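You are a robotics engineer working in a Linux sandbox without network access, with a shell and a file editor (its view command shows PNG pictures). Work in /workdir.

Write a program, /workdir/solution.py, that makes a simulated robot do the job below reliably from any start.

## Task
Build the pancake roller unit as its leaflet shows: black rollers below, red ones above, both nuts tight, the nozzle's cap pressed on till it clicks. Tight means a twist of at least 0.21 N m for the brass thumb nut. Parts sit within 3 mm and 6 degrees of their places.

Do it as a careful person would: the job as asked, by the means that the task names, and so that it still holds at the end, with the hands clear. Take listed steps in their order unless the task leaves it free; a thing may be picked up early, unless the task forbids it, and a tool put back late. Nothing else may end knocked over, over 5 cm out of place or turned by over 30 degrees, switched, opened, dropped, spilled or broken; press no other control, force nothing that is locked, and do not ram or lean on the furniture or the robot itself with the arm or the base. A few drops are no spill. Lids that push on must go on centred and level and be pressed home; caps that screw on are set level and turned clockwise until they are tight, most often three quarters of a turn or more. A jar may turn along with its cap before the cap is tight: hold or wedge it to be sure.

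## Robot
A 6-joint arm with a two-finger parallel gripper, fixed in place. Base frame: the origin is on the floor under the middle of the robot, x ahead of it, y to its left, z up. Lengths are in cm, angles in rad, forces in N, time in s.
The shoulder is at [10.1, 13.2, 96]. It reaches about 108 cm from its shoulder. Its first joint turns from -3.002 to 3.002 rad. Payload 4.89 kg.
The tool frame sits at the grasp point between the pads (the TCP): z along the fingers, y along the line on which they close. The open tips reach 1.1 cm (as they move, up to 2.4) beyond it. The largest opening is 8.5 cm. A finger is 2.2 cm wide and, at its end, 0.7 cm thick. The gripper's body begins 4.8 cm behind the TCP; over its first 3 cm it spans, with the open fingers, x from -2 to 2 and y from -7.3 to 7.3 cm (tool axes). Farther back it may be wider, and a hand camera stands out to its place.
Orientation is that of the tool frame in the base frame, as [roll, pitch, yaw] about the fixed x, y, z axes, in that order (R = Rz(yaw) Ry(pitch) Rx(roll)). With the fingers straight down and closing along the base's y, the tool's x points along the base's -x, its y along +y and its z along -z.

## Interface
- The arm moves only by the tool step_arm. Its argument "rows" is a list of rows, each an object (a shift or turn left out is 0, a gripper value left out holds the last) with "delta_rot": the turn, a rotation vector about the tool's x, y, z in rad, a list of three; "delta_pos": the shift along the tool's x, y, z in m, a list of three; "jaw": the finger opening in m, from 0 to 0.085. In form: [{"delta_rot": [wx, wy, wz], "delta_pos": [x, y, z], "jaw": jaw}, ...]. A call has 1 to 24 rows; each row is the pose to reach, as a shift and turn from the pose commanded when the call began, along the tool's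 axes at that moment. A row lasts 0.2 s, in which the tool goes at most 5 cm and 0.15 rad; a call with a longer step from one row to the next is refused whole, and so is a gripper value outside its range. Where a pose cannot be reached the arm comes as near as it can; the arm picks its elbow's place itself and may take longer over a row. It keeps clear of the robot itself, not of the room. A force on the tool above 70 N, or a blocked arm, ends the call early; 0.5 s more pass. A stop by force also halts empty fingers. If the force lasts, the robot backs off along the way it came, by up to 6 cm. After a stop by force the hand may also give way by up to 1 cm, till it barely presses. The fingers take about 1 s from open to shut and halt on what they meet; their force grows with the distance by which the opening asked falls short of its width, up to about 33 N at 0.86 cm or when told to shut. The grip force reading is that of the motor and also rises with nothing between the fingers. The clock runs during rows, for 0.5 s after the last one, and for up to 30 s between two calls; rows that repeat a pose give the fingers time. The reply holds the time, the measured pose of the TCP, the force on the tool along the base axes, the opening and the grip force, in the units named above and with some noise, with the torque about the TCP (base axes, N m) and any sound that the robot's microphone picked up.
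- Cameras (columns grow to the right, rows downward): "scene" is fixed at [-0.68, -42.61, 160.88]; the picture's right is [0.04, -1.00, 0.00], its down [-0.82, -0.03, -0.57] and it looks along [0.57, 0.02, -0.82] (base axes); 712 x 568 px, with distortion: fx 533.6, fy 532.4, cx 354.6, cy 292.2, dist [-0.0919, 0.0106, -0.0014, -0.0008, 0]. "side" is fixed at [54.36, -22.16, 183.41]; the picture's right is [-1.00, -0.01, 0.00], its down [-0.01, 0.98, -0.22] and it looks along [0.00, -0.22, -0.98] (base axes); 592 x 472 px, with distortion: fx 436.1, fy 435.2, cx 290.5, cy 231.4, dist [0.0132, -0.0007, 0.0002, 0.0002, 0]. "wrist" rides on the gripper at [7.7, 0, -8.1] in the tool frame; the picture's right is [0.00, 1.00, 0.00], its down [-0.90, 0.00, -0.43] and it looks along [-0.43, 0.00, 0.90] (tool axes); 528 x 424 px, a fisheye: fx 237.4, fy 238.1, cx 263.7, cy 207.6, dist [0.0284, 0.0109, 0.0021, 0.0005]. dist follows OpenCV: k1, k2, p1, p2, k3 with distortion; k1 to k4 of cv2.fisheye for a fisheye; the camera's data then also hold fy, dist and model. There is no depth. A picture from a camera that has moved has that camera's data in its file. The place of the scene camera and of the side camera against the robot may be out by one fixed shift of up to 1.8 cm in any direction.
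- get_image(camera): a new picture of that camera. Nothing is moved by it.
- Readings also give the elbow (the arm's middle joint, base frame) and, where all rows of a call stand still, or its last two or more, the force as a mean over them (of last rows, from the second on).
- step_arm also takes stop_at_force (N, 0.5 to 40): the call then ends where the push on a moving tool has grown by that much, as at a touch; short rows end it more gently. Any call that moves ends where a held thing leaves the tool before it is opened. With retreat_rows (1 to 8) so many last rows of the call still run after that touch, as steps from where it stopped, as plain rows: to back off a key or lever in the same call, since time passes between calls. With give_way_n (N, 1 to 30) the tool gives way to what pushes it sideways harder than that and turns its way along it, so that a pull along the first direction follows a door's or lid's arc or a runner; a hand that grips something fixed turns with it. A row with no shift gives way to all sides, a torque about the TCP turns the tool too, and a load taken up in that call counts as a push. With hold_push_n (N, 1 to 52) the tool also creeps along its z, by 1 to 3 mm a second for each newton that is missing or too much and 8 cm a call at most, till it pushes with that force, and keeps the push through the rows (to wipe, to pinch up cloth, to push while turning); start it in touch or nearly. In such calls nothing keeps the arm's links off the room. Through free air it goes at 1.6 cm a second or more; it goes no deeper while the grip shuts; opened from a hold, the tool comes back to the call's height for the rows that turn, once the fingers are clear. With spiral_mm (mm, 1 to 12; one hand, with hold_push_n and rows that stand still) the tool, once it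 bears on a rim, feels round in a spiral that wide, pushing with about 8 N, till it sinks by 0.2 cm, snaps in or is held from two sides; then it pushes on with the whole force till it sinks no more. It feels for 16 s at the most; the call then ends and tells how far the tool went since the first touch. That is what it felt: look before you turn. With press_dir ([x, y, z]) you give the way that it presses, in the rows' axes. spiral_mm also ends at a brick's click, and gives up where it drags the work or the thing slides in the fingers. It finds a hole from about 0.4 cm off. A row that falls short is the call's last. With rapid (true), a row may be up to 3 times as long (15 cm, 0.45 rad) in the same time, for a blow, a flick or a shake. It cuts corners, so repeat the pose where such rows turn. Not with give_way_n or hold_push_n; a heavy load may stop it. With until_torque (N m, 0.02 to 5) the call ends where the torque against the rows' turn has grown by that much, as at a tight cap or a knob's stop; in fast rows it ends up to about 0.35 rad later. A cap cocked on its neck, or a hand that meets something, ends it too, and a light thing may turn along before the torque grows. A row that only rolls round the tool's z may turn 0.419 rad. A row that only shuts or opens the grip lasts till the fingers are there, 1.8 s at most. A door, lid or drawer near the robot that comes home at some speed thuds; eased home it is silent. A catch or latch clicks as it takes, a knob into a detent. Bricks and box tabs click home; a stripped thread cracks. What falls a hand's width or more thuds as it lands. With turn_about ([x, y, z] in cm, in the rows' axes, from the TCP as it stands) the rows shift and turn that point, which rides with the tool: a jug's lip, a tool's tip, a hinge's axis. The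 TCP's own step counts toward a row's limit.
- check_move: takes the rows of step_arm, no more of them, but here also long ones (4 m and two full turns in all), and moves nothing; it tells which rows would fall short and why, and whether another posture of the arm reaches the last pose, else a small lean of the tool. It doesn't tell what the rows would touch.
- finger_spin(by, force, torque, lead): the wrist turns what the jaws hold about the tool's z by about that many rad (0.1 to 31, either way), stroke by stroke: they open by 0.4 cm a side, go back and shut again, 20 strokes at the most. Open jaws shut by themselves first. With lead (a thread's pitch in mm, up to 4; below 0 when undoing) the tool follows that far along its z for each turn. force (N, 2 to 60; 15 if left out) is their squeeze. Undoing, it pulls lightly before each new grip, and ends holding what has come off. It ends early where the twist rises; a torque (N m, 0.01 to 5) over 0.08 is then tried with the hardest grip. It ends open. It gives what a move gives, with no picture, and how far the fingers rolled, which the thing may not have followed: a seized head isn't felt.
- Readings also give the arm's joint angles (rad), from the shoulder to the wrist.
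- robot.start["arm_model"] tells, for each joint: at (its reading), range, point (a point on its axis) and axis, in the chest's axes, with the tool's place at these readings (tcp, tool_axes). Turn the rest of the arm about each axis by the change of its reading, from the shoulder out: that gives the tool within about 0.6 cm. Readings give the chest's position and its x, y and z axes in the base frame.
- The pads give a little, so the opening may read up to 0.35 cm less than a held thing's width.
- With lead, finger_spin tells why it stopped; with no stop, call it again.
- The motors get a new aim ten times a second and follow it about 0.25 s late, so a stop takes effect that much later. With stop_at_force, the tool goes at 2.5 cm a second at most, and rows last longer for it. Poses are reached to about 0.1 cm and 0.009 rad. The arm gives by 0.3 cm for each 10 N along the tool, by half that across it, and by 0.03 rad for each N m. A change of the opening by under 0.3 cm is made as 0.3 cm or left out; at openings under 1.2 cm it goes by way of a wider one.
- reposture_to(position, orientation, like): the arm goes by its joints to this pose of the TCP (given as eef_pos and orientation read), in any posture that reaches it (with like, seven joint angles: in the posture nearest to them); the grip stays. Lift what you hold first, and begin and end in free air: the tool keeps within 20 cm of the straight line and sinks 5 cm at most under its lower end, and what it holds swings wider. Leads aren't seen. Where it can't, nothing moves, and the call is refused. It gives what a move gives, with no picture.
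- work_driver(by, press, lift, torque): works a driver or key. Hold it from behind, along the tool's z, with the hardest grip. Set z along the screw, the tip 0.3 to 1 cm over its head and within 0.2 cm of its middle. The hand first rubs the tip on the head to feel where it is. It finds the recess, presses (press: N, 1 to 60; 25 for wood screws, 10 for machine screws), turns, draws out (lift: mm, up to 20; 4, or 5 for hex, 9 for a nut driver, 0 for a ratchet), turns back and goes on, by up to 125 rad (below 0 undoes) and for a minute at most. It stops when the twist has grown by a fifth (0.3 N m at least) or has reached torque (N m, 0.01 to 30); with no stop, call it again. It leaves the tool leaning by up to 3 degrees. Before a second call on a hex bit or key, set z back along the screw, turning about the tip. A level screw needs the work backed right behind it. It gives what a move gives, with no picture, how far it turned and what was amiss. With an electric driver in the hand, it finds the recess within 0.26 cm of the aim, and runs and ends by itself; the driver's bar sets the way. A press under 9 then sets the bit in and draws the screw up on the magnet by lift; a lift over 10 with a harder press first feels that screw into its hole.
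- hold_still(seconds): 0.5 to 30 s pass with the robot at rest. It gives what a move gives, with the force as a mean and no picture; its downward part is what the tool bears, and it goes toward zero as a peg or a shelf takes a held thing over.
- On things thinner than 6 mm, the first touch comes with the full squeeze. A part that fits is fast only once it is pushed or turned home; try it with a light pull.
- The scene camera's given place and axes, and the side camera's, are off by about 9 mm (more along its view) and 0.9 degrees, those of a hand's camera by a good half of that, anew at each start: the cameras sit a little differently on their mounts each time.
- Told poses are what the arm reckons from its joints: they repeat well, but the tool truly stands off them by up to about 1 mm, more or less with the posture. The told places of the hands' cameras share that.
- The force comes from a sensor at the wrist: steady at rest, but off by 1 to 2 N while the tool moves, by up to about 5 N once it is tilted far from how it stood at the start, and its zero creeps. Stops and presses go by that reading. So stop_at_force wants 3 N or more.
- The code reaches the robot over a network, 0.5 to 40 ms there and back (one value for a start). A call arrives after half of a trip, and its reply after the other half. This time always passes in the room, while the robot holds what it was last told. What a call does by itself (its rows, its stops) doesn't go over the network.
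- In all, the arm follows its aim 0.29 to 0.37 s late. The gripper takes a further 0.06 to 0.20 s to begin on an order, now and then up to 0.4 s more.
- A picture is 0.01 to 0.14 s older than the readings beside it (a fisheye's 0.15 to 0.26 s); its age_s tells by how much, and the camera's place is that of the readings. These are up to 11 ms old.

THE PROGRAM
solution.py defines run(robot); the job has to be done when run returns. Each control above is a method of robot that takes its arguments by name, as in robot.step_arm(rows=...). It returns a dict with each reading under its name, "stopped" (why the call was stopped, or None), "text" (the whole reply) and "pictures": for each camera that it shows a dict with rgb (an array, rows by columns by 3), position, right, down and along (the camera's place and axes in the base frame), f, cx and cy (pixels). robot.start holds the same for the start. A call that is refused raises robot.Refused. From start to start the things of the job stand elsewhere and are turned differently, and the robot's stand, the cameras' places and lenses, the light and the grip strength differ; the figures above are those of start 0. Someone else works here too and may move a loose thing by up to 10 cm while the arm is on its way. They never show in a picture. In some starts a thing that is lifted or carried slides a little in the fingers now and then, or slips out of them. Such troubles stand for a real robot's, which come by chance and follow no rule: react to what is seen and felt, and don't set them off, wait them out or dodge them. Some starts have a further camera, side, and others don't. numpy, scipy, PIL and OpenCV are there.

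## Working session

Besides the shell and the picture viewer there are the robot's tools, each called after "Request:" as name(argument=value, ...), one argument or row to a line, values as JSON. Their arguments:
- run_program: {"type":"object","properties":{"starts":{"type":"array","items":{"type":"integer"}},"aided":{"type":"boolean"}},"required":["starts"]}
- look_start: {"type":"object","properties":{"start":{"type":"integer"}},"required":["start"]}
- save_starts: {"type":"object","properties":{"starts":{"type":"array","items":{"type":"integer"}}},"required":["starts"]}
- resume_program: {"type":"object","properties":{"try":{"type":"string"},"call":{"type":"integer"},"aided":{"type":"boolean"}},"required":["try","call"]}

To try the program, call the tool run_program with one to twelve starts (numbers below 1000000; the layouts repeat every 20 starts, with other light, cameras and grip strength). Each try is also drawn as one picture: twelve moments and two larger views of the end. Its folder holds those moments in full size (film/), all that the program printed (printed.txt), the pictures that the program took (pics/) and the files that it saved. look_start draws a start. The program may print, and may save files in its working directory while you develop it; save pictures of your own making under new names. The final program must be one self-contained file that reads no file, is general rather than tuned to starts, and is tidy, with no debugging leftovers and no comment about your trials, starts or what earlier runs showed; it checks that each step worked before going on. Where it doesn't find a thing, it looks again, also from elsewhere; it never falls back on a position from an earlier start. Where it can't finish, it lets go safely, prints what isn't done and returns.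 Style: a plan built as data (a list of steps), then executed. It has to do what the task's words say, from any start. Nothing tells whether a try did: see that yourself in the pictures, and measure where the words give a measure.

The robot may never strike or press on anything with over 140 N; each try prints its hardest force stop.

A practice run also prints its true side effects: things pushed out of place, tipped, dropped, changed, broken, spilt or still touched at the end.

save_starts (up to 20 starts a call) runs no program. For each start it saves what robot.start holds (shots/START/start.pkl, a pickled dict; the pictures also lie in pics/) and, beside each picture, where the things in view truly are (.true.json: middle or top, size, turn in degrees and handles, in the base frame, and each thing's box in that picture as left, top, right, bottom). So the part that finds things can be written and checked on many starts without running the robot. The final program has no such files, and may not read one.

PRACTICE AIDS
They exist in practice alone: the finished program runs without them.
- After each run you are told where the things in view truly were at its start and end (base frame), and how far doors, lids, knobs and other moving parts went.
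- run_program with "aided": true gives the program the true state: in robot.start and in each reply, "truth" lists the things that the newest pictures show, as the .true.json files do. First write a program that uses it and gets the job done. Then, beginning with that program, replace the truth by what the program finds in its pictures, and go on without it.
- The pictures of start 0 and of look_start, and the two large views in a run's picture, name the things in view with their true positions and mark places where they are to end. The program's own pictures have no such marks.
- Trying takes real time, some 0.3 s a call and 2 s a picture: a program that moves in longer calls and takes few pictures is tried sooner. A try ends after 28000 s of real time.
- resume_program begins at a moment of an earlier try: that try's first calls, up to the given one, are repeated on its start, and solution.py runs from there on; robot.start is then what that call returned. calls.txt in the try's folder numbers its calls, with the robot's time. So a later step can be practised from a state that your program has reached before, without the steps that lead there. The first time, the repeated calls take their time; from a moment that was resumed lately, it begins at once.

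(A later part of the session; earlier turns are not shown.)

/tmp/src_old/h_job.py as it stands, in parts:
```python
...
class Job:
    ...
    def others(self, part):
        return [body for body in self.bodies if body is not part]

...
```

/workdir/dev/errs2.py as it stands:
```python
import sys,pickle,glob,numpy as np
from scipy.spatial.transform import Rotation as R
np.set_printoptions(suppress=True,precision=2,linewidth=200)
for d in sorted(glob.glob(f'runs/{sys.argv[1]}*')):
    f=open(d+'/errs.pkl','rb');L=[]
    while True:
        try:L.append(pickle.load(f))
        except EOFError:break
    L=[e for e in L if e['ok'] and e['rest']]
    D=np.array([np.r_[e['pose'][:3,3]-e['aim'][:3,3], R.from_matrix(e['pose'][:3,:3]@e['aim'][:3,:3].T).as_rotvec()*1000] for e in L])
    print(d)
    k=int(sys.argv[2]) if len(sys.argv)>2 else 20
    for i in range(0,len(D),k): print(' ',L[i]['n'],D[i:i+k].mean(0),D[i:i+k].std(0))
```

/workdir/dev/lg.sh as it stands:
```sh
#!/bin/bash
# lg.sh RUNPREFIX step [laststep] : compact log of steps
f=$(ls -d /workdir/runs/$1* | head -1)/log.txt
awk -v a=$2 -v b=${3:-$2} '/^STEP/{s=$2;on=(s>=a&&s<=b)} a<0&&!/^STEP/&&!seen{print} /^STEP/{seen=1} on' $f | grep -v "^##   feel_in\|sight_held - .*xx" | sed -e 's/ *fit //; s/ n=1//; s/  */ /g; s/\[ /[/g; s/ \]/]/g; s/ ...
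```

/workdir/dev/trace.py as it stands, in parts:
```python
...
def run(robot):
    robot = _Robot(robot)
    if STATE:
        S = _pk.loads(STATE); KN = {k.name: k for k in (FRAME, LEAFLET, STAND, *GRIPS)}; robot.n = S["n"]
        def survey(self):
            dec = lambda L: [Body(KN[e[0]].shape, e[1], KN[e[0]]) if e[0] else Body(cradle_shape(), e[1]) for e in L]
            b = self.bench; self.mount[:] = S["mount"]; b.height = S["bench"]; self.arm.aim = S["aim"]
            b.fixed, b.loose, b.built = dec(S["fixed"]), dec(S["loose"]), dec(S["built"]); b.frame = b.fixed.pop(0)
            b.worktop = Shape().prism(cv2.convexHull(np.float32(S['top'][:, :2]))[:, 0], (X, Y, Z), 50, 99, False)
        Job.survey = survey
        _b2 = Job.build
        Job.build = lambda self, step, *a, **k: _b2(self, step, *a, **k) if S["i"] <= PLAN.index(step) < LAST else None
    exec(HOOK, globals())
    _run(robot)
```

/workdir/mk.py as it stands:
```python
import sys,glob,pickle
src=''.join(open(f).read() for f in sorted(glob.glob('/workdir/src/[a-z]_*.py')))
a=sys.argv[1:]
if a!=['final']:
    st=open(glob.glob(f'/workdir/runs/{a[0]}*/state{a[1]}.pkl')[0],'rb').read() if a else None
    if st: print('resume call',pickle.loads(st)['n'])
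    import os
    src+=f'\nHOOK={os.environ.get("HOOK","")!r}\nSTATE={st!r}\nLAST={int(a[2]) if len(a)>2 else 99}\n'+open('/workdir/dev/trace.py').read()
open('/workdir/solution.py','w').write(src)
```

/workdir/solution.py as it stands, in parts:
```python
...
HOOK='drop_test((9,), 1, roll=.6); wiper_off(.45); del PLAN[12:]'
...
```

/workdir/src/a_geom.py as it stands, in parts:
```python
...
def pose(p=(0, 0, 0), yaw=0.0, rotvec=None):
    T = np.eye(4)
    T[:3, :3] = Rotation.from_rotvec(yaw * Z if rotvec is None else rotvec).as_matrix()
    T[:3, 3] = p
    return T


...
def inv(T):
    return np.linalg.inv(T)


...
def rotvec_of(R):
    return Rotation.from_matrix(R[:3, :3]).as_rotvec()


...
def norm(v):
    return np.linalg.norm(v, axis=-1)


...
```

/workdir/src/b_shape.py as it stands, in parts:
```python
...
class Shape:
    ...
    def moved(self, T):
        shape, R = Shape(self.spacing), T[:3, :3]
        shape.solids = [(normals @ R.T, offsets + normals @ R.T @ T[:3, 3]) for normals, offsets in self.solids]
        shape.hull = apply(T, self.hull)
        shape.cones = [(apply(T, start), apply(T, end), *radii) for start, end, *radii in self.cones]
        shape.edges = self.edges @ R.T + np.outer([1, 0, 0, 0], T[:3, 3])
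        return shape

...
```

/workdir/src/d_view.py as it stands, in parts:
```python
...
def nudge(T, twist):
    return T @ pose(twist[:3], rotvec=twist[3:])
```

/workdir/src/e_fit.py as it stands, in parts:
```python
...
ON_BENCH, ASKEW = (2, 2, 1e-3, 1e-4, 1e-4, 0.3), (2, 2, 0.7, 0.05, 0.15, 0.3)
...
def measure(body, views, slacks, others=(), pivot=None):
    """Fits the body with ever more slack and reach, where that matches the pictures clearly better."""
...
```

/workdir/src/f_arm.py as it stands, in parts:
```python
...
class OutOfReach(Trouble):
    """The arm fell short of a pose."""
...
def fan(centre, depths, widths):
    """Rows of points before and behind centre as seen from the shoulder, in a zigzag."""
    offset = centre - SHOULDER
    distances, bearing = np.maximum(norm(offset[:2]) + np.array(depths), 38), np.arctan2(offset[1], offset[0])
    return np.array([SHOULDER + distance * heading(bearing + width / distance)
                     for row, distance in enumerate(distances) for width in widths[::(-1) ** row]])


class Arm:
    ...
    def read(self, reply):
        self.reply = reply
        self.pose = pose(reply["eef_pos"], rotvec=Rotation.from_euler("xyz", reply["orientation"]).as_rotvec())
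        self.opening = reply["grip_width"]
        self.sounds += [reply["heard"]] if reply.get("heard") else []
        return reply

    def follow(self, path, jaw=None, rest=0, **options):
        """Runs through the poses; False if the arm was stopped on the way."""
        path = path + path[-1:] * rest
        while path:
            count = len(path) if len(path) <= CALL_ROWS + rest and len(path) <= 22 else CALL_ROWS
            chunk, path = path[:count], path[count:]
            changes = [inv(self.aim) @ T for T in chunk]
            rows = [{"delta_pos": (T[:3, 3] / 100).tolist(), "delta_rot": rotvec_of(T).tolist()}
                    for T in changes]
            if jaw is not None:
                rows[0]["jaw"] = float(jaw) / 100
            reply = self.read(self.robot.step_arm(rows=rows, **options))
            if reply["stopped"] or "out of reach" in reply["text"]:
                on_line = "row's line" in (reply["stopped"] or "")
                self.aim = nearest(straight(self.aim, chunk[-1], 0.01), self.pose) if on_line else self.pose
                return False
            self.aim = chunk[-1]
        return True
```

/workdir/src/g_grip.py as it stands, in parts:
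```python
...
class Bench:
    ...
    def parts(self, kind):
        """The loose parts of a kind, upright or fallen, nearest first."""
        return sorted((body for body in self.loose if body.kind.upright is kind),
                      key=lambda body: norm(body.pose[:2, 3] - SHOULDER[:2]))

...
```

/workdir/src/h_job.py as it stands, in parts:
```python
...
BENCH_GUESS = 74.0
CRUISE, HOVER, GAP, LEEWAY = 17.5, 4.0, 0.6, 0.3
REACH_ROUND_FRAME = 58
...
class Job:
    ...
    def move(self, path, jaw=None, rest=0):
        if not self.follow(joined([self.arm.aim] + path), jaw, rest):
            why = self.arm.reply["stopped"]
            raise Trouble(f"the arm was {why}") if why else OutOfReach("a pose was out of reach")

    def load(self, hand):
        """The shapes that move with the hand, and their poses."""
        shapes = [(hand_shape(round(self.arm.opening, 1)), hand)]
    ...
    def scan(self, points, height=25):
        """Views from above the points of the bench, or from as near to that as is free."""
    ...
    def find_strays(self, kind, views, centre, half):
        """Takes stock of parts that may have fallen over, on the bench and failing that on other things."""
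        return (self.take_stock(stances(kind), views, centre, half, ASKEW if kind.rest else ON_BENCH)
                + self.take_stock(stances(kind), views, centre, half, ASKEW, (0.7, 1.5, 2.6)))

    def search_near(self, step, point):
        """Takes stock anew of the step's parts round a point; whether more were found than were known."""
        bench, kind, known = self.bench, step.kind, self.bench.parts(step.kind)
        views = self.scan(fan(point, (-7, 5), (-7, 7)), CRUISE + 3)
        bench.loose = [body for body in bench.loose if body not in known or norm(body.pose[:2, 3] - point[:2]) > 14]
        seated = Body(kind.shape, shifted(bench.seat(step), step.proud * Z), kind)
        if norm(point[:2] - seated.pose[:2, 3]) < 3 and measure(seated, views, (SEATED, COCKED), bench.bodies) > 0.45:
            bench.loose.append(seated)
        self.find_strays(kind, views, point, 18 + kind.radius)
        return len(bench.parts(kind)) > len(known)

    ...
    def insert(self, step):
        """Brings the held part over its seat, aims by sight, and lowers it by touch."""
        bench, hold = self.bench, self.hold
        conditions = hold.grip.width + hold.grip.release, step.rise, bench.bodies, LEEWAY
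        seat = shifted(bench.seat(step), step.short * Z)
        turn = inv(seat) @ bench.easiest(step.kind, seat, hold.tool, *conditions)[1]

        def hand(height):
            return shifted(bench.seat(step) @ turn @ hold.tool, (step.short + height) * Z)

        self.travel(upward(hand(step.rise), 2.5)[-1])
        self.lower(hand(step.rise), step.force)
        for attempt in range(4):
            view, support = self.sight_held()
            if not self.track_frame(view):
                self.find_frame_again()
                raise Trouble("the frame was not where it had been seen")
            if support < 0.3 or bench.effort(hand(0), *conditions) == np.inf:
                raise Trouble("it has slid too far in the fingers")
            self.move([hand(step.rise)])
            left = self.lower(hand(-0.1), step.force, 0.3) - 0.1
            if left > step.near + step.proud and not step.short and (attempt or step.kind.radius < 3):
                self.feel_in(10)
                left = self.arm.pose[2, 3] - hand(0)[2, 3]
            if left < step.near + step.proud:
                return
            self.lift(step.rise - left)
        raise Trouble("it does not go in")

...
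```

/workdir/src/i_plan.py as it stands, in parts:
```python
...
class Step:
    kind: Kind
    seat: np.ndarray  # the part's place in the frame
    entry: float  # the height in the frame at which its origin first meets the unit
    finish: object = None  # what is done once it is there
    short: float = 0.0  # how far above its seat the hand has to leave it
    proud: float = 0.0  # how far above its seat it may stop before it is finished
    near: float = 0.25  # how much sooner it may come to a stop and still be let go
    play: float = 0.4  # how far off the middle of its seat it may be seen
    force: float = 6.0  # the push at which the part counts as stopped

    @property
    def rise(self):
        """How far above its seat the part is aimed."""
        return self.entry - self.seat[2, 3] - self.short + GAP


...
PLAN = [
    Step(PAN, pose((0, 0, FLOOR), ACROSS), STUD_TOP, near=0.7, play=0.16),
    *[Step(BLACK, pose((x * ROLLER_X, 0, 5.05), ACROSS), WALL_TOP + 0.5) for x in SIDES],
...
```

```bash
cd /workdir && python3 - <<'E'
import re
def sub(f,a,b):
    s=open(f).read(); assert s.count(a)==1,(f,a,s.count(a)); open(f,'w').write(s.replace(a,b))
sub('src/f_arm.py','''            self.aim = chunk[-1]
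        return True
''','''            self.aim = chunk[-1]
        return True

    def settle(self):
        """Draws the aim towards the reading if nothing pushes on the hand, lest relative moves add up to a drift."""
        if norm(self.reply["force"]) < 2.5:
            miss = inv(self.aim) @ self.pose
            self.aim = nudge(self.aim, 0.4 * np.r_[miss[:3, 3], rotvec_of(miss)])
''')
sub('src/h_job.py','''else OutOfReach("a pose was out of reach")
''','''else OutOfReach("a pose was out of reach")
        if rest:
            self.arm.settle()
''')
sub('src/h_job.py','''        """Takes stock anew of the step's parts round a point; whether more were found than were known."""
        bench, kind, known = self.bench, step.kind, self.bench.parts(step.kind)
        views = self.scan(fan(point, (-7, 5), (-7, 7)), CRUISE + 3)
        bench.loose = [body for body in bench.loose if body not in known or norm(body.pose[:2, 3] - point[:2]) > 14]
''','''        """Takes stock anew of the step's parts round a point, and of others there that have been moved.

        The result is whether more of the step's parts were found than were known.
        """
        bench, kind, known = self.bench, step.kind, self.bench.parts(step.kind)
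        views = self.scan(fan(point, (-7, 5), (-7, 7)), CRUISE + 3)
        doubtful = [body for body in bench.loose if norm(body.pose[:2, 3] - point[:2]) < 9 + body.kind.radius + kind.radius
                    and (body in known or measure(body, views, [ON_BENCH], bench.others(body)) < 0.35)]
        bench.loose = [body for body in bench.loose if body not in doubtful]
''')
sub('src/h_job.py','''        self.find_strays(kind, views, point, 18 + kind.radius)
''','''        for sort in dict.fromkeys([kind] + [body.kind.upright for body in doubtful]):
            self.find_strays(sort, views, point, 18 + kind.radius + sort.radius)
''')
sub('src/h_job.py','if left > step.near + step.proud and','if left > SEATED_WITHIN + step.proud and')
sub('src/h_job.py','if left < step.near + step.proud:','if left < SEATED_WITHIN + step.proud:')
sub('src/h_job.py','CRUISE, HOVER, GAP, LEEWAY = 17.5, 4.0, 0.6, 0.3','CRUISE, HOVER, GAP, LEEWAY, SEATED_WITHIN = 17.5, 4.0, 0.6, 0.3, 0.25')
sub('src/i_plan.py','''    near: float = 0.25  # how much sooner it may come to a stop and still be let go
''','')
sub('src/i_plan.py','near=0.7, play=0.16','play=0.26')
E
grep -n "def nudge" -A3 src/*.py; ls runs/023_start31/state*; HOOK="drop_test((9,), 1, roll=.6); wiper_off(.45); del PLAN[12:]" python3 mk.py 023_start31 9
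```

```text
src/d_view.py:135:def nudge(T, twist):
src/d_view.py-136-    return T @ pose(twist[:3], rotvec=twist[3:])
src/d_view.py-137-
runs/023_start31/state2.pkl
runs/023_start31/state3.pkl
runs/023_start31/state4.pkl
runs/023_start31/state5.pkl
runs/023_start31/state6.pkl
runs/023_start31/state7.pkl
runs/023_start31/state8.pkl
runs/023_start31/state9.pkl
resume call 293
```

```bash
cd /workdir && python3 - <<'E'
def sub(f,a,b):
    s=open(f).read(); assert s.count(a)==1,(f,a,s.count(a)); open(f,'w').write(s.replace(a,b))
sub('src/h_job.py','< 9 + body.kind.radius + kind.radius\n','< 16\n')
sub('src/h_job.py','18 + kind.radius + sort.radius','20 + sort.radius')
E
HOOK="drop_test((9,), 1, roll=.6); wiper_off(.45); del PLAN[12:]" python3 mk.py 023_start31 9
```

```text
resume call 293
```

Request:
resume_program(
  try="runs/023_start31",
  call=293,
)

```text
start 31: the program ran to its end; ended at 773 s after 76 calls; force stops 0; side effects: none; picture: runs/024_start31/film.png
truly, at the start (base frame, cm): roller frame middle [63.0, -42.8, 80.6], turned -141.0 degrees; crumb pan middle [72.0, -13.6, 74.9], turned -139.0 degrees; black roller middle [91.2, -17.5, 76.5], turned -135.0 degrees; black roller middle [82.4, -26.2, 76.5], turned -135.0 degrees; red roller middle [78.0, -30.6, 76.5], turned -135.0 degrees; red roller middle [86.8, -21.9, 76.5], turned -135.0 degrees; blue spacer middle [38.4, -42.9, 75.6], turned -53.0 degrees; blue spacer middle [57.6, -58.7, 75.6], turned -26.0 degrees; blue spacer middle [51.7, -52.1, 75.6], turned -41.0 degrees; blue spacer middle [24.6, -59.5, 75.6], turned -70.0 degrees; yellow wiper middle [32.9, -53.7, 75.3], turned -46.0 degrees; keeper bar middle [44.5, -66.3, 74.5], turned 35.0 degrees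; keeper bar middle [49.8, -70.2, 74.5], turned -138.0 degrees; white bridge middle [40.1, -58.2, 74.5], turned -56.0 degrees; batter nozzle middle [64.0, -59.5, 76.4], turned 19.0 degrees; brass thumb nut middle [61.0, -23.5, 74.8], turned 30.0 degrees
truly, at the end (base frame, cm): roller frame middle [63.0, -42.8, 80.6], turned -141.0 degrees; crumb pan middle [63.0, -42.8, 75.9], turned -141.0 degrees; black roller middle [66.7, -39.7, 79.0], turned -141.0 degrees; black roller middle [59.2, -45.8, 79.0], turned 39.0 degrees; red roller middle [66.8, -39.7, 83.2], turned -141.0 degrees; red roller middle [59.3, -45.7, 83.2], turned -141.0 degrees; blue spacer middle [62.9, -34.9, 81.1], turned 39.0 degrees; blue spacer middle [63.2, -50.5, 81.1], turned 39.0 degrees; blue spacer middle [55.4, -40.9, 81.1], turned 39.0 degrees; blue spacer middle [70.6, -44.5, 81.1], turned 39.0 degrees; yellow wiper middle [57.2, -47.4, 82.3], turned -141.0 degrees; keeper bar middle [59.1, -38.0, 84.3], turned -141.0 degrees; keeper bar middle [66.9, -47.6, 84.3], turned 39.0 degrees; white bridge middle [40.1, -58.2, 74.5], turned -56.0 degrees; batter nozzle middle [64.0, -59.5, 76.4], turned 19.0 degrees; brass thumb nut middle [61.0, -23.5, 74.8], turned 30.0 degrees
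```

```bash
cd /workdir && sh dev/lg.sh 024_start31 9 | cut -c1-220 | head -70; python3 dev/errs2.py 024
```

```text
STEP 9 wiper #293 t=617 cpu=1
 plan_hold t=617 #293 wiper [32.86 -53.71] pitch=-0.00 off=0.0 open=2.6 on=True
take wiper #296 sup=0.87 d=[-0.06 -0.04 0] r=[0 0 -0.2]
 lower t=628 #297 left=-0.02 F=[-0.1, 0.3, 0.7] 
 set_jaw t=630 #298 open=1.19 g=23.7
held wiper #299 sup=0.91 d=[0 0.01 0] r=[0 0 0.2]
 set_jaw t=635 #302 open=3.2 g=0.1
## wiper: DROP
search_near cap #305 n=4 sup=0.18 d=[-0.25 -0.2 0] r=[0 0 0]
search_near bridge #305 n=4 sup=0.97 d=[-0.02 -0.01 0] r=[0 0 0]
 find wiper [(0, 3.54, [29.9, -50.4, 74.0])]
 find cap [(0, 3.71, [32.2, -45.7, 74.0])]
 plan_hold t=650 #311 wiper [29.86 -50.38] pitch=-0.00 off=0.0 open=2.6 on=True
take wiper #314 sup=0.98 d=[0.02 -0.03 0] r=[0 0 0.4]
 lower t=674 #315 left=0.03 F=[-0.2, 0.7, 0.1] 
 set_jaw t=676 #316 open=1.19 g=24.3
held wiper #317 sup=0.92 d=[-0.08 -0.01 0] r=[0 0 0.1]
 lower t=685 #320 left=-0.03 F=[-0.4, 0.6, -0.7] 
held wiper #321 sup=0.89 d=[0.22 -0.01 0.18] r=[0 -1.1 0]
frame #321 sup=0.81 d=[0.02 0 0] r=[0 0 0]
 lower t=688 #323 left=-0.01 F=[0.0, 0.4, -0.4] 
 set_jaw t=691 #325 open=1.58 g=0.0
frame #327 sup=0.83 d=[0.01 0 0] r=[0 0 0]
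inspect wiper #327 sup=0.90 d=[0.31 -0.01 0] r=[0 0 -0.1]
 lower t=699 #331 left=0.00 F=[-0.2, 0.2, -0.1] 
frame #337 sup=0.82 d=[-0.02 -0.01 -0.01] r=[0 0 0]
inspect wiper #337 sup=0.97 d=[0.05 0 0] r=[0 0 0]
runs/024_start31
  295 [ 0.01 -0.02 -0.   -0.05  0.28 -1.01] [0.03 0.04 0.03 1.38 2.21 2.86]
  331 [-0.01  0.    0.    0.2   0.43  1.12] [0.03 0.04 0.05 2.43 1.68 1.35]
  369 [ 0.01 -0.01  0.03  0.59  0.81  0.74] [0. 0. 0. 0. 0. 0.]
```

```bash
cd /workdir && sed -i 's/; self.arm.aim = S\["aim"\]//' dev/trace.py && HOOK="robot_at(303); del PLAN[10:]" python3 - <<'E'
s=open('dev/trace.py').read()
s=s.replace('''    exec(HOOK, globals())''','''    globals()["robot_at"] = lambda n: setattr(robot, "n", n)
    exec(HOOK, globals())''')
open('dev/trace.py','w').write(s)
E
HOOK="robot_at(303); del PLAN[10:]" python3 mk.py 023_start31 9
```

```text
resume call 293
```

Request:
resume_program(
  try="runs/023_start31",
  call=303,
)

```text
start 31: the program ran to its end; ended at 778 s after 59 calls; force stops 0; side effects: none; picture: runs/025_start31/film.png
truly, at the start (base frame, cm): roller frame middle [63.0, -42.8, 80.6], turned -141.0 degrees; crumb pan middle [72.0, -13.6, 74.9], turned -139.0 degrees; black roller middle [91.2, -17.5, 76.5], turned -135.0 degrees; black roller middle [82.4, -26.2, 76.5], turned -135.0 degrees; red roller middle [78.0, -30.6, 76.5], turned -135.0 degrees; red roller middle [86.8, -21.9, 76.5], turned -135.0 degrees; blue spacer middle [38.4, -42.9, 75.6], turned -53.0 degrees; blue spacer middle [57.6, -58.7, 75.6], turned -26.0 degrees; blue spacer middle [51.7, -52.1, 75.6], turned -41.0 degrees; blue spacer middle [24.6, -59.5, 75.6], turned -70.0 degrees; yellow wiper middle [32.9, -53.7, 75.3], turned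 -46.0 degrees; keeper bar middle [44.5, -66.3, 74.5], turned 35.0 degrees; keeper bar middle [49.8, -70.2, 74.5], turned -138.0 degrees; white bridge middle [40.1, -58.2, 74.5], turned -56.0 degrees; batter nozzle middle [64.0, -59.5, 76.4], turned 19.0 degrees; brass thumb nut middle [61.0, -23.5, 74.8], turned 30.0 degrees
truly, at the end (base frame, cm): roller frame middle [63.0, -42.8, 80.6], turned -141.0 degrees; crumb pan middle [63.0, -42.8, 75.9], turned -141.0 degrees; black roller middle [66.7, -39.7, 79.0], turned -141.0 degrees; black roller middle [59.2, -45.8, 79.0], turned 39.0 degrees; red roller middle [66.8, -39.7, 83.2], turned -141.0 degrees; red roller middle [59.3, -45.7, 83.2], turned -141.0 degrees; blue spacer middle [62.9, -34.9, 81.1], turned 39.0 degrees; blue spacer middle [55.4, -40.9, 81.1], turned 39.0 degrees; yellow wiper middle [57.3, -47.5, 82.3], turned -141.0 degrees; keeper bar middle [44.5, -66.3, 74.5], turned 35.0 degrees; keeper bar middle [49.8, -70.2, 74.5], turned -138.0 degrees; white bridge middle [40.1, -58.2, 74.5], turned -56.0 degrees; batter nozzle middle [64.0, -59.5, 76.4], turned 19.0 degrees; brass thumb nut middle [61.0, -23.5, 74.8], turned 30.0 degrees; brass thumb nut middle [53.6, -29.0, 74.8], turned -68.0 degrees; green nozzle cap middle [31.5, -44.0, 75.0], turned 16.0 degrees
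```

```bash
cd /workdir && sh dev/lg.sh 025_start31 9 | cut -c1-220 | head -90
```

```text
STEP 9 wiper #303 t=637 cpu=0
 plan_hold t=637 #303 wiper [32.86 -53.71] pitch=-0.00 off=0.0 open=2.6 on=True
take wiper #305 sup=0.13 d=[-0.52 2.09 0] r=[0 0 -7.5]
## wiper: it was not where it had been seen
search_near cap #308 n=4 sup=0.27 d=[-0.35 0.58 0] r=[0 0 0]
search_near bridge #308 n=4 sup=0.90 d=[-0.01 -0.01 0] r=[0 0 0]
 find wiper [(2, 3.61, [29.1, -50.5, 74.0])]
 find cap [(0, 3.71, [31.5, -44.0, 74.0])]
 plan_hold t=656 #314 wiper on its side [29.07 -50.45] pitch=-0.47 off=-0.9 open=4.1 on=True
take wiper on its side #317 sup=0.79 d=[0.05 -0.06 0] r=[0 0 0.1]
 lower t=680 #318 left=-0.01 F=[0.6, -0.8, -0.6] 
 set_jaw t=682 #319 open=2.67 g=31.2
held wiper on its side #320 sup=0.75 d=[0.02 0.01 0.01] r=[0 -0.1 -0.1]
held wiper on its end #324 sup=0.60 d=[0.03 0.01 0.01] r=[0.1 -0.1 0]
 lower t=700 #325 left=0.04 F=[0.4, -0.5, -1.2] 
 lower t=703 #326 left=0.58 F=[-0.1, -0.6, -0.8] stop=True
 set_jaw t=705 #327 open=3.46 g=0.1
 set_jaw t=707 #328 open=4.09 g=0.0
## set_down t=707 #328 [69.03 -16.79 74.06]
 plan_hold t=707 #328 wiper on its end [69.08 -16.79] pitch=-0.47 off=-1.1 open=2.6 on=True
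take wiper on its end #332 sup=0.72 d=[-0.14 -0.1 0] r=[0 0 -0.1]
 lower t=723 #334 left=-0.00 F=[-1.0, 0.7, 2.1] 
 set_jaw t=725 #335 open=1.19 g=23.1
held wiper on its end #336 sup=0.74 d=[-0.02 0.01 -0.01] r=[0 0 0]
held wiper #339 sup=0.77 d=[0 -0.01 0] r=[0.1 0 0.1]
 lower t=738 #340 left=-0.00 F=[1.5, -1.0, -3.3] 
 lower t=742 #341 left=0.43 F=[1.4, 0.0, -1.7] stop=True
 set_jaw t=744 #342 open=2.01 g=0.0
 set_jaw t=746 #343 open=2.61 g=0.0
## set_down t=746 #343 [69.05 -16.78 73.91]
 plan_hold t=746 #343 wiper [69.08 -16.79] pitch=0.00 off=0.0 open=2.6 on=True
take wiper #346 sup=0.85 d=[0.07 0 0] r=[0 0 0]
 lower t=756 #347 left=0.02 F=[0.6, 0.7, -0.1] 
 set_jaw t=758 #348 open=1.19 g=28.9
held wiper #349 sup=0.85 d=[-0.03 -0.02 0] r=[0.1 0 0.1]
 lower t=768 #352 left=-0.02 F=[-0.7, 1.0, 0.2] 
held wiper #353 sup=0.86 d=[0.02 0 0] r=[0 0 0]
frame #353 sup=0.80 d=[0.02 0.01 0] r=[0 0 0]
 lower t=771 #355 left=0.03 F=[0.0, 0.7, 0.0] 
 set_jaw t=773 #356 open=1.58 g=0.0
frame #358 sup=0.83 d=[0.03 -0.03 -0.01] r=[0 0 0]
inspect wiper #358 sup=0.89 d=[-0.02 -0.05 0] r=[0 0 -0.1]
frame #360 sup=0.84 d=[-0.01 0.01 -0.01] r=[0 0 0.1]
inspect wiper #360 sup=0.98 d=[-0.06 -0.04 0] r=[0 0 -0.1]
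```

```bash
cd /workdir && python3 mk.py && grep -c "" solution.py && grep -n "^HOOK" solution.py && df -h /workdir | tail -1
```

```text
1692
1585:HOOK=''
/dev/vda        252G  1.8G   80G   3% /
```

Request:
run_program(
  starts=[40,41,42,43,44,45,46,47,48,49],
)

```text
start 40: the program ran to its end; ended at 1134 s after 365 calls; force stops 0; side effects: none; picture: runs/026_start40/film.png
truly, at the start (base frame, cm): roller frame middle [64.7, -44.9, 80.6], turned -135.0 degrees; crumb pan middle [77.5, -13.5, 74.9], turned -112.0 degrees; black roller middle [93.3, -23.3, 76.5], turned -135.0 degrees; black roller middle [84.6, -32.1, 76.5], turned -135.0 degrees; red roller middle [80.2, -36.5, 76.5], turned -135.0 degrees; red roller middle [89.0, -27.7, 76.5], turned -135.0 degrees; blue spacer middle [58.9, -32.2, 75.6], turned -80.0 degrees; blue spacer middle [59.7, -62.3, 75.6], turned -27.0 degrees; blue spacer middle [28.0, -62.9, 75.6], turned 134.0 degrees; blue spacer middle [50.3, -53.0, 75.6], turned 96.0 degrees; yellow wiper middle [35.8, -56.4, 75.3], turned 100.0 degrees; keeper bar middle [76.1, -55.9, 74.5], turned -130.0 degrees; keeper bar middle [61.8, -78.9, 74.5], turned -41.0 degrees; white bridge middle [40.2, -71.6, 74.5], turned 66.0 degrees; batter nozzle middle [44.8, -63.2, 76.4], turned 53.0 degrees; brass thumb nut middle [61.5, -24.4, 74.8], turned 32.0 degrees
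truly, at the end (base frame, cm): roller frame middle [64.7, -44.9, 80.6], turned -135.0 degrees; crumb pan middle [64.7, -44.9, 75.9], turned -135.0 degrees; black roller middle [61.3, -48.2, 79.0], turned -135.0 degrees; black roller middle [68.0, -41.5, 79.0], turned -135.0 degrees; red roller middle [68.1, -41.4, 83.2], turned -135.0 degrees; red roller middle [61.3, -48.2, 83.2], turned -135.0 degrees; blue spacer middle [63.7, -37.1, 81.1], turned 45.0 degrees; blue spacer middle [65.7, -52.6, 81.1], turned -135.0 degrees; blue spacer middle [72.4, -45.8, 81.1], turned -135.0 degrees; blue spacer middle [56.9, -43.8, 81.1], turned -135.0 degrees; yellow wiper middle [59.4, -50.1, 82.3], turned 45.0 degrees; keeper bar middle [60.4, -40.4, 84.3], turned -135.0 degrees; keeper bar middle [69.0, -49.3, 84.3], turned -135.0 degrees; white bridge middle [64.6, -44.9, 85.3], turned 45.0 degrees; batter nozzle middle [64.7, -44.9, 86.0], turned 83.0 degrees; brass thumb nut middle [60.3, -40.5, 86.6], turned 4.0 degrees

start 41: the program ran to its end; ended at 1090 s after 382 calls; force stops 0; side effects: none; picture: runs/026_start41/film.png
truly, at the start (base frame, cm): roller frame middle [53.8, -41.0, 80.6], turned -134.0 degrees; crumb pan middle [65.9, -10.6, 74.9], turned -132.0 degrees; black roller middle [87.4, -22.6, 76.5], turned -136.0 degrees; black roller middle [78.5, -31.1, 76.5], turned -136.0 degrees; red roller middle [74.0, -35.4, 76.5], turned -136.0 degrees; red roller middle [82.9, -26.9, 76.5], turned -136.0 degrees; blue spacer middle [29.0, -47.1, 75.6], turned -1.0 degrees; blue spacer middle [58.5, -57.3, 75.6], turned 62.0 degrees; blue spacer middle [53.4, -59.4, 75.6], turned 21.0 degrees; blue spacer middle [32.7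, -44.1, 75.6], turned 79.0 degrees; yellow wiper middle [30.1, -52.7, 75.3], turned -45.0 degrees; keeper bar middle [37.6, -65.0, 74.5], turned -127.0 degrees; keeper bar middle [43.9, -71.4, 74.5], turned 56.0 degrees; white bridge middle [36.2, -58.0, 74.5], turned -47.0 degrees; batter nozzle middle [17.9, -56.6, 76.4], turned 93.0 degrees; brass thumb nut middle [49.1, -27.6, 74.8], turned 33.0 degrees
truly, at the end (base frame, cm): roller frame middle [53.8, -41.0, 80.6], turned -134.0 degrees; crumb pan middle [53.8, -41.0, 75.9], turned -134.0 degrees; black roller middle [57.1, -37.5, 79.0], turned -134.0 degrees; black roller middle [50.5, -44.4, 79.0], turned -134.0 degrees; red roller middle [57.2, -37.6, 83.2], turned -134.0 degrees; red roller middle [50.5, -44.5, 83.2], turned -134.0 degrees; blue spacer middle [61.6, -41.9, 81.1], turned -134.0 degrees; blue spacer middle [54.9, -48.7, 81.1], turned 46.0 degrees; blue spacer middle [46.0, -40.1, 81.1], turned -134.0 degrees; blue spacer middle [52.7, -33.2, 81.1], turned 46.0 degrees; yellow wiper middle [48.7, -46.4, 82.3], turned 46.0 degrees; keeper bar middle [49.4, -36.7, 84.3], turned -134.0 degrees; keeper bar middle [58.2, -45.4, 84.3], turned 46.0 degrees; white bridge middle [53.9, -41.1, 85.3], turned 46.0 degrees; batter nozzle middle [53.8, -41.1, 86.0], turned 139.0 degrees; brass thumb nut middle [58.3, -45.3, 86.6], turned 1.0 degrees

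start 42: the program ran to its end; ended at 1022 s after 338 calls; force stops 0; side effects: none; picture: runs/026_start42/film.png
truly, at the start (base frame, cm): roller frame middle [68.2, -41.4, 80.6], turned -135.0 degrees; crumb pan middle [77.3, -14.0, 74.9], turned -138.0 degrees; black roller middle [95.5, -18.8, 76.5], turned -116.0 degrees; black roller middle [90.0, -29.9, 76.5], turned -116.0 degrees; red roller middle [87.3, -35.5, 76.5], turned -116.0 degrees; red roller middle [92.8, -24.3, 76.5], turned -116.0 degrees; blue spacer middle [51.2, -43.3, 75.6], turned 6.0 degrees; blue spacer middle [44.4, -46.0, 75.6], turned 151.0 degrees; blue spacer middle [38.3, -48.2, 75.6], turned -116.0 degrees; blue spacer middle [45.8, -61.4, 75.6], turned 72.0 degrees; yellow wiper middle [51.5, -54.1, 75.3], turned -75.0 degrees; keeper bar middle [54.0, -64.1, 74.5], turned -135.0 degrees; keeper bar middle [60.9, -71.6, 74.5], turned 68.0 degrees; white bridge middle [38.0, -62.8, 74.5], turned 30.0 degrees; batter nozzle middle [77.0, -57.4, 76.4], turned -112.0 degrees; brass thumb nut middle [81.1, -48.6, 74.8], turned 76.0 degrees
truly, at the end (base frame, cm): roller frame middle [68.2, -41.4, 80.6], turned -135.0 degrees; crumb pan middle [68.2, -41.4, 75.9], turned -135.0 degrees; black roller middle [64.9, -44.8, 79.0], turned -135.0 degrees; black roller middle [71.7, -38.0, 79.0], turned -135.0 degrees; red roller middle [71.6, -38.0, 83.2], turned -135.0 degrees; red roller middle [64.8, -44.8, 83.2], turned -135.0 degrees; blue spacer middle [60.5, -40.3, 81.1], turned -135.0 degrees; blue spacer middle [76.1, -42.4, 81.1], turned -135.0 degrees; blue spacer middle [67.3, -33.6, 81.1], turned 45.0 degrees; blue spacer middle [69.2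, -49.1, 81.1], turned 45.0 degrees; yellow wiper middle [63.0, -46.7, 82.3], turned -135.0 degrees; keeper bar middle [63.9, -36.9, 84.3], turned 45.0 degrees; keeper bar middle [72.7, -45.7, 84.3], turned -135.0 degrees; white bridge middle [68.2, -41.4, 85.3], turned 45.0 degrees; batter nozzle middle [68.1, -41.4, 86.0], turned -163.0 degrees; brass thumb nut middle [72.6, -45.7, 86.6], turned -170.0 degrees

start 43: the program ran to its end; ended at 1067 s after 372 calls; force stops 0; side effects: none; picture: runs/026_start43/film.png
truly, at the start (base frame, cm): roller frame middle [66.7, -44.0, 80.6], turned -43.0 degrees; crumb pan middle [67.0, -17.4, 74.9], turned -148.0 degrees; black roller middle [91.9, -21.7, 76.5], turned -136.0 degrees; black roller middle [82.9, -30.3, 76.5], turned -136.0 degrees; red roller middle [78.5, -34.6, 76.5], turned -136.0 degrees; red roller middle [87.4, -26.0, 76.5], turned -136.0 degrees; blue spacer middle [32.0, -59.3, 75.6], turned -49.0 degrees; blue spacer middle [36.0, -70.2, 75.6], turned -133.0 degrees; blue spacer middle [48.4, -53.5, 75.6], turned 154.0 degrees; blue spacer middle [43.4, -54.9, 75.6], turned 105.0 degrees; yellow wiper middle [48.4, -40.8, 75.3], turned -45.0 degrees; keeper bar middle [39.4, -60.5, 74.5], turned 133.0 degrees; keeper bar middle [56.0, -62.9, 74.5], turned 44.0 degrees; white bridge middle [62.8, -80.8, 74.5], turned -62.0 degrees; batter nozzle middle [22.5, -52.1, 76.4], turned 73.0 degrees; brass thumb nut middle [51.4, -26.3, 74.8], turned 35.0 degrees
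truly, at the end (base frame, cm): roller frame middle [66.7, -44.0, 80.6], turned -43.0 degrees; crumb pan middle [66.7, -44.0, 75.9], turned 137.0 degrees; black roller middle [70.2, -47.3, 79.0], turned 137.0 degrees; black roller middle [63.2, -40.8, 79.0], turned 137.0 degrees; red roller middle [63.1, -40.7, 83.2], turned 137.0 degrees; red roller middle [70.1, -47.3, 83.2], turned 137.0 degrees; blue spacer middle [59.0, -45.3, 81.1], turned -43.0 degrees; blue spacer middle [74.4, -42.8, 81.1], turned -43.0 degrees; blue spacer middle [66.0, -51.8, 81.1], turned 137.0 degrees; blue spacer middle [67.4, -36.2, 81.1], turned 137.0 degrees; yellow wiper middle [72.1, -49.2, 82.3], turned -43.0 degrees; keeper bar middle [62.5, -48.5, 84.3], turned 137.0 degrees; keeper bar middle [71.0, -39.5, 84.3], turned 137.0 degrees; white bridge middle [66.6, -44.0, 85.3], turned 137.0 degrees; batter nozzle middle [66.6, -44.1, 86.0], turned 121.0 degrees; brass thumb nut middle [62.4, -48.6, 86.6], turned 18.0 degrees

start 44: the program ran to its end; ended at 1181 s after 364 calls; force stops 0; side effects: none; picture: runs/026_start44/film.png
truly, at the start (base frame, cm): roller frame middle [68.8, -39.9, 80.6], turned -136.0 degrees; crumb pan middle [78.0, -14.7, 74.9], turned 39.0 degrees; black roller middle [96.6, -18.8, 76.5], turned -133.0 degrees; black roller middle [88.2, -27.9, 76.5], turned -133.0 degrees; red roller middle [84.0, -32.5, 76.5], turned -133.0 degrees; red roller middle [92.4, -23.4, 76.5], turned -133.0 degrees; blue spacer middle [39.8, -54.3, 75.6], turned -165.0 degrees; blue spacer middle [44.0, -63.9, 75.6], turned 53.0 degrees; blue spacer middle [50.2, -61.1, 75.6], turned -8.0 degrees; blue spacer middle [45.0, -71.1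, 75.6], turned 78.0 degrees; yellow wiper middle [40.4, -40.9, 75.3], turned -44.0 degrees; keeper bar middle [55.0, -62.3, 74.5], turned -132.0 degrees; keeper bar middle [58.5, -78.6, 74.5], turned 132.0 degrees; white bridge middle [51.0, -52.2, 74.5], turned -38.0 degrees; batter nozzle middle [44.9, -46.5, 76.4], turned 98.0 degrees; brass thumb nut middle [61.0, -23.8, 74.8], turned -61.0 degrees
truly, at the end (base frame, cm): roller frame middle [68.8, -39.9, 80.6], turned -136.0 degrees; crumb pan middle [68.8, -40.0, 75.9], turned 44.0 degrees; black roller middle [65.4, -43.2, 79.0], turned -136.0 degrees; black roller middle [72.3, -36.7, 79.0], turned -136.0 degrees; red roller middle [72.4, -36.6, 83.2], turned -136.0 degrees; red roller middle [65.3, -43.3, 83.2], turned -136.0 degrees; blue spacer middle [68.1, -32.1, 81.1], turned -136.0 degrees; blue spacer middle [76.6, -41.1, 81.1], turned -136.0 degrees; blue spacer middle [61.1, -38.8, 81.1], turned -137.0 degrees; blue spacer middle [69.6, -47.7, 81.1], turned 44.0 degrees; yellow wiper middle [63.4, -45.1, 82.3], turned 43.0 degrees; keeper bar middle [64.6, -35.5, 84.3], turned 43.0 degrees; keeper bar middle [73.1, -44.4, 84.3], turned -137.0 degrees; white bridge middle [68.8, -40.0, 85.3], turned 44.0 degrees; batter nozzle middle [68.8, -40.0, 86.0], turned 120.0 degrees; brass thumb nut middle [64.5, -35.4, 86.6], turned -67.0 degrees

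start 45: the program ran to its end; ended at 1122 s after 382 calls; force stops 0; side effects: none; picture: runs/026_start45/film.png
truly, at the start (base frame, cm): roller frame middle [68.1, -40.9, 80.6], turned -135.0 degrees; crumb pan middle [77.1, -11.9, 74.9], turned -137.0 degrees; black roller middle [95.7, -17.7, 76.5], turned -127.0 degrees; black roller middle [88.2, -27.6, 76.5], turned -127.0 degrees; red roller middle [84.5, -32.6, 76.5], turned -127.0 degrees; red roller middle [92.0, -22.7, 76.5], turned -127.0 degrees; blue spacer middle [62.7, -25.7, 75.6], turned -125.0 degrees; blue spacer middle [44.2, -46.4, 75.6], turned -155.0 degrees; blue spacer middle [69.6, -54.2, 75.6], turned -52.0 degrees; blue spacer middle [51.0, -48.5, 75.6], turned 154.0 degrees; yellow wiper middle [72.1, -57.6, 75.3], turned -50.0 degrees; keeper bar middle [55.6, -70.1, 74.5], turned -129.0 degrees; keeper bar middle [53.1, -63.5, 74.5], turned -147.0 degrees; white bridge middle [40.0, -55.3, 74.5], turned 20.0 degrees; batter nozzle middle [45.8, -40.1, 76.4], turned -128.0 degrees; brass thumb nut middle [58.3, -29.2, 74.8], turned 77.0 degrees
truly, at the end (base frame, cm): roller frame middle [68.1, -40.9, 80.6], turned -135.0 degrees; crumb pan middle [68.1, -41.0, 75.9], turned -135.0 degrees; black roller middle [71.5, -37.5, 79.0], turned -134.0 degrees; black roller middle [64.8, -44.3, 79.0], turned -135.0 degrees; red roller middle [71.6, -37.5, 83.2], turned -135.0 degrees; red roller middle [64.7, -44.4, 83.2], turned -135.0 degrees; blue spacer middle [75.9, -41.9, 81.1], turned 46.0 degrees; blue spacer middle [67.1, -33.2, 81.1], turned -134.0 degrees; blue spacer middle [69.2, -48.8, 81.1], turned 45.0 degrees; blue spacer middle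 [60.4, -40.0, 81.1], turned 45.0 degrees; yellow wiper middle [62.9, -46.3, 82.3], turned 45.0 degrees; keeper bar middle [72.6, -45.3, 84.3], turned 45.0 degrees; keeper bar middle [63.8, -36.6, 84.3], turned 45.0 degrees; white bridge middle [68.2, -40.9, 85.3], turned 45.0 degrees; batter nozzle middle [68.3, -40.9, 86.0], turned -112.0 degrees; brass thumb nut middle [63.7, -36.6, 86.6], turned -31.0 degrees

start 46: the program ran to its end; ended at 1058 s after 355 calls; force stops 0; side effects: none; picture: runs/026_start46/film.png
truly, at the start (base frame, cm): roller frame middle [67.8, -40.7, 80.6], turned -134.0 degrees; crumb pan middle [79.3, -11.7, 74.9], turned -128.0 degrees; black roller middle [98.0, -21.8, 76.5], turned -131.0 degrees; black roller middle [89.9, -31.2, 76.5], turned -131.0 degrees; red roller middle [85.8, -35.9, 76.5], turned -131.0 degrees; red roller middle [93.9, -26.5, 76.5], turned -131.0 degrees; blue spacer middle [53.7, -46.6, 75.6], turned -109.0 degrees; blue spacer middle [45.4, -42.6, 75.6], turned -81.0 degrees; blue spacer middle [37.1, -50.6, 75.6], turned -13.0 degrees; blue spacer middle [45.9, -74.2, 75.6], turned -132.0 degrees; yellow wiper middle [34.5, -60.8, 75.3], turned 37.0 degrees; keeper bar middle [53.6, -61.8, 74.5], turned -128.0 degrees; keeper bar middle [69.2, -78.7, 74.5], turned -54.0 degrees; white bridge middle [46.9, -56.9, 74.5], turned -27.0 degrees; batter nozzle middle [79.9, -48.2, 76.4], turned -89.0 degrees; brass thumb nut middle [58.4, -29.5, 74.8], turned 167.0 degrees
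truly, at the end (base frame, cm): roller frame middle [67.8, -40.7, 80.6], turned -134.0 degrees; crumb pan middle [67.8, -40.7, 75.9], turned -134.0 degrees; black roller middle [64.5, -44.1, 79.0], turned -134.0 degrees; black roller middle [71.2, -37.2, 79.0], turned -134.0 degrees; red roller middle [71.1, -37.3, 83.2], turned -134.0 degrees; red roller middle [64.5, -44.1, 83.2], turned -135.0 degrees; blue spacer middle [60.0, -39.8, 81.1], turned 46.0 degrees; blue spacer middle [66.7, -32.9, 81.1], turned -134.0 degrees; blue spacer middle [75.6, -41.6, 81.1], turned 46.0 degrees; blue spacer middle [68.9, -48.4, 81.1], turned -134.0 degrees; yellow wiper middle [62.6, -46.0, 82.3], turned 46.0 degrees; keeper bar middle [63.4, -36.3, 84.3], turned 46.0 degrees; keeper bar middle [72.3, -45.0, 84.3], turned 46.0 degrees; white bridge middle [67.9, -40.7, 85.3], turned 46.0 degrees; batter nozzle middle [67.9, -40.6, 86.0], turned -74.0 degrees; brass thumb nut middle [72.2, -45.0, 86.6], turned 157.0 degrees

start 47: the program ran to its end; ended at 1056 s after 338 calls; force stops 0; side effects: none; picture: runs/026_start47/film.png
truly, at the start (base frame, cm): roller frame middle [60.1, -39.9, 80.6], turned -140.0 degrees; crumb pan middle [69.2, -8.0, 74.9], turned -120.0 degrees; black roller middle [88.7, -15.8, 76.5], turned -128.0 degrees; black roller middle [81.0, -25.5, 76.5], turned -128.0 degrees; red roller middle [77.1, -30.4, 76.5], turned -128.0 degrees; red roller middle [84.8, -20.7, 76.5], turned -128.0 degrees; blue spacer middle [42.9, -59.4, 75.6], turned 56.0 degrees; blue spacer middle [59.4, -22.7, 75.6], turned 79.0 degrees; blue spacer middle [38.9, -39.7, 75.6], turned -90.0 degrees; blue spacer middle [26.2, -44.6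, 75.6], turned 57.0 degrees; yellow wiper middle [23.2, -53.0, 75.3], turned -147.0 degrees; keeper bar middle [49.4, -73.7, 74.5], turned 32.0 degrees; keeper bar middle [47.7, -64.7, 74.5], turned -135.0 degrees; white bridge middle [38.9, -54.4, 74.5], turned -45.0 degrees; batter nozzle middle [49.1, -53.0, 76.4], turned 126.0 degrees; brass thumb nut middle [46.6, -26.9, 74.8], turned 132.0 degrees
truly, at the end (base frame, cm): roller frame middle [60.1, -39.9, 80.6], turned -140.0 degrees; crumb pan middle [60.2, -40.0, 75.9], turned -140.0 degrees; black roller middle [56.5, -43.0, 79.0], turned -140.0 degrees; black roller middle [63.8, -36.8, 79.0], turned -140.0 degrees; red roller middle [63.9, -36.8, 83.2], turned -140.0 degrees; red roller middle [56.4, -43.0, 83.2], turned -140.0 degrees; blue spacer middle [60.4, -47.7, 81.1], turned 40.0 degrees; blue spacer middle [52.5, -38.2, 81.1], turned 40.0 degrees; blue spacer middle [67.8, -41.5, 81.1], turned 40.0 degrees; blue spacer middle [59.8, -32.1, 81.1], turned -140.0 degrees; yellow wiper middle [54.5, -44.8, 82.3], turned -140.0 degrees; keeper bar middle [64.1, -44.7, 84.3], turned -140.0 degrees; keeper bar middle [56.2, -35.2, 84.3], turned 40.0 degrees; white bridge middle [60.2, -39.8, 85.3], turned 40.0 degrees; batter nozzle middle [60.2, -39.9, 86.0], turned 119.0 degrees; brass thumb nut middle [56.2, -35.1, 86.6], turned 118.0 degrees

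start 48: the program ran to its end; ended at 351 s after 150 calls; force stops 0; side effects: none; picture: runs/026_start48/film.png
truly, at the start (base frame, cm): roller frame middle [70.8, -46.7, 80.6], turned 31.0 degrees; crumb pan middle [82.2, -10.6, 74.9], turned -139.0 degrees; black roller middle [97.5, -21.7, 76.5], turned -145.0 degrees; black roller middle [87.3, -28.8, 76.5], turned -145.0 degrees; red roller middle [82.2, -32.3, 76.5], turned -145.0 degrees; red roller middle [92.4, -25.3, 76.5], turned -145.0 degrees; blue spacer middle [67.3, -28.0, 75.6], turned -29.0 degrees; blue spacer middle [53.6, -30.0, 75.6], turned -17.0 degrees; blue spacer middle [41.1, -65.8, 75.6], turned 167.0 degrees; blue spacer middle [32.3, -50.1, 75.6], turned -18.0 degrees; yellow wiper middle [41.8, -55.9, 75.3], turned -23.0 degrees; keeper bar middle [51.8, -66.8, 74.5], turned -133.0 degrees; keeper bar middle [57.3, -70.7, 74.5], turned -123.0 degrees; white bridge middle [51.1, -59.7, 74.5], turned -42.0 degrees; batter nozzle middle [46.7, -45.6, 76.4], turned -19.0 degrees; brass thumb nut middle [63.1, -33.8, 74.8], turned -169.0 degrees
truly, at the end (base frame, cm): roller frame middle [70.8, -46.7, 80.6], turned 31.0 degrees; crumb pan middle [70.8, -46.7, 75.9], turned -148.0 degrees; black roller middle [74.9, -44.2, 79.0], turned -148.0 degrees; black roller middle [66.7, -49.2, 79.0], turned -148.0 degrees; red roller middle [82.2, -32.3, 76.5], turned -145.0 degrees; red roller middle [92.4, -25.3, 76.5], turned -145.0 degrees; blue spacer middle [78.1, -49.5, 81.1], turned 31.0 degrees; blue spacer middle [69.9, -54.5, 81.1], turned 31.0 degrees; blue spacer middle [44.3, -57.0, 74.9], turned 165.0 degrees; blue spacer middle [63.4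, -43.9, 81.1], turned 31.0 degrees; yellow wiper middle [41.8, -55.9, 75.3], turned -23.0 degrees; keeper bar middle [51.8, -66.8, 74.5], turned -133.0 degrees; keeper bar middle [57.3, -70.7, 74.5], turned -123.0 degrees; white bridge middle [51.1, -59.7, 74.5], turned -42.0 degrees; batter nozzle middle [46.7, -45.6, 76.4], turned -19.0 degrees; brass thumb nut middle [63.1, -33.8, 74.8], turned -169.0 degrees
Stopped: it could not be put in. Not done: spacer, red roller, red roller, wiper, keeper bar, keeper bar, bridge, thumb nut, thumb nut, nozzle, cap

start 49: the program ran to its end; ended at 1039 s after 353 calls; force stops 0; side effects: none; picture: runs/026_start49/film.png
truly, at the start (base frame, cm): roller frame middle [70.6, -43.8, 80.6], turned 49.0 degrees; crumb pan middle [79.7, -13.4, 74.9], turned -138.0 degrees; black roller middle [100.5, -22.0, 76.5], turned -147.0 degrees; black roller middle [90.1, -28.8, 76.5], turned -147.0 degrees; red roller middle [84.9, -32.3, 76.5], turned -147.0 degrees; red roller middle [95.3, -25.4, 76.5], turned -147.0 degrees; blue spacer middle [56.0, -41.7, 75.6], turned 34.0 degrees; blue spacer middle [38.3, -61.5, 75.6], turned -63.0 degrees; blue spacer middle [32.1, -57.2, 75.6], turned 28.0 degrees; blue spacer middle [43.7, -40.9, 75.6], turned -58.0 degrees; yellow wiper middle [43.8, -53.2, 75.3], turned -20.0 degrees; keeper bar middle [52.8, -64.0, 74.5], turned -135.0 degrees; keeper bar middle [59.9, -70.7, 74.5], turned -137.0 degrees; white bridge middle [52.7, -56.1, 74.5], turned -46.0 degrees; batter nozzle middle [34.0, -48.3, 76.4], turned 133.0 degrees; brass thumb nut middle [66.3, -26.8, 74.8], turned 107.0 degrees
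truly, at the end (base frame, cm): roller frame middle [70.6, -43.8, 80.6], turned 49.0 degrees; crumb pan middle [70.6, -43.9, 75.9], turned -131.0 degrees; black roller middle [73.7, -40.3, 79.0], turned -131.0 degrees; black roller middle [67.4, -47.4, 79.0], turned -131.0 degrees; red roller middle [67.4, -47.5, 83.2], turned -131.0 degrees; red roller middle [73.7, -40.1, 83.2], turned -131.0 degrees; blue spacer middle [78.4, -44.3, 81.1], turned -131.0 degrees; blue spacer middle [69.0, -36.1, 81.1], turned 49.0 degrees; blue spacer middle [62.7, -43.4, 81.1], turned 49.0 degrees; blue spacer middle [72.2, -51.5, 81.1], turned -131.0 degrees; yellow wiper middle [75.4, -38.2, 82.3], turned 49.0 degrees; keeper bar middle [75.2, -47.9, 84.3], turned -131.0 degrees; keeper bar middle [65.9, -39.8, 84.3], turned -131.0 degrees; white bridge middle [70.5, -43.9, 85.3], turned -130.0 degrees; batter nozzle middle [70.6, -43.9, 86.0], turned 167.0 degrees; brass thumb nut middle [65.9, -39.8, 86.6], turned 83.0 degrees
```

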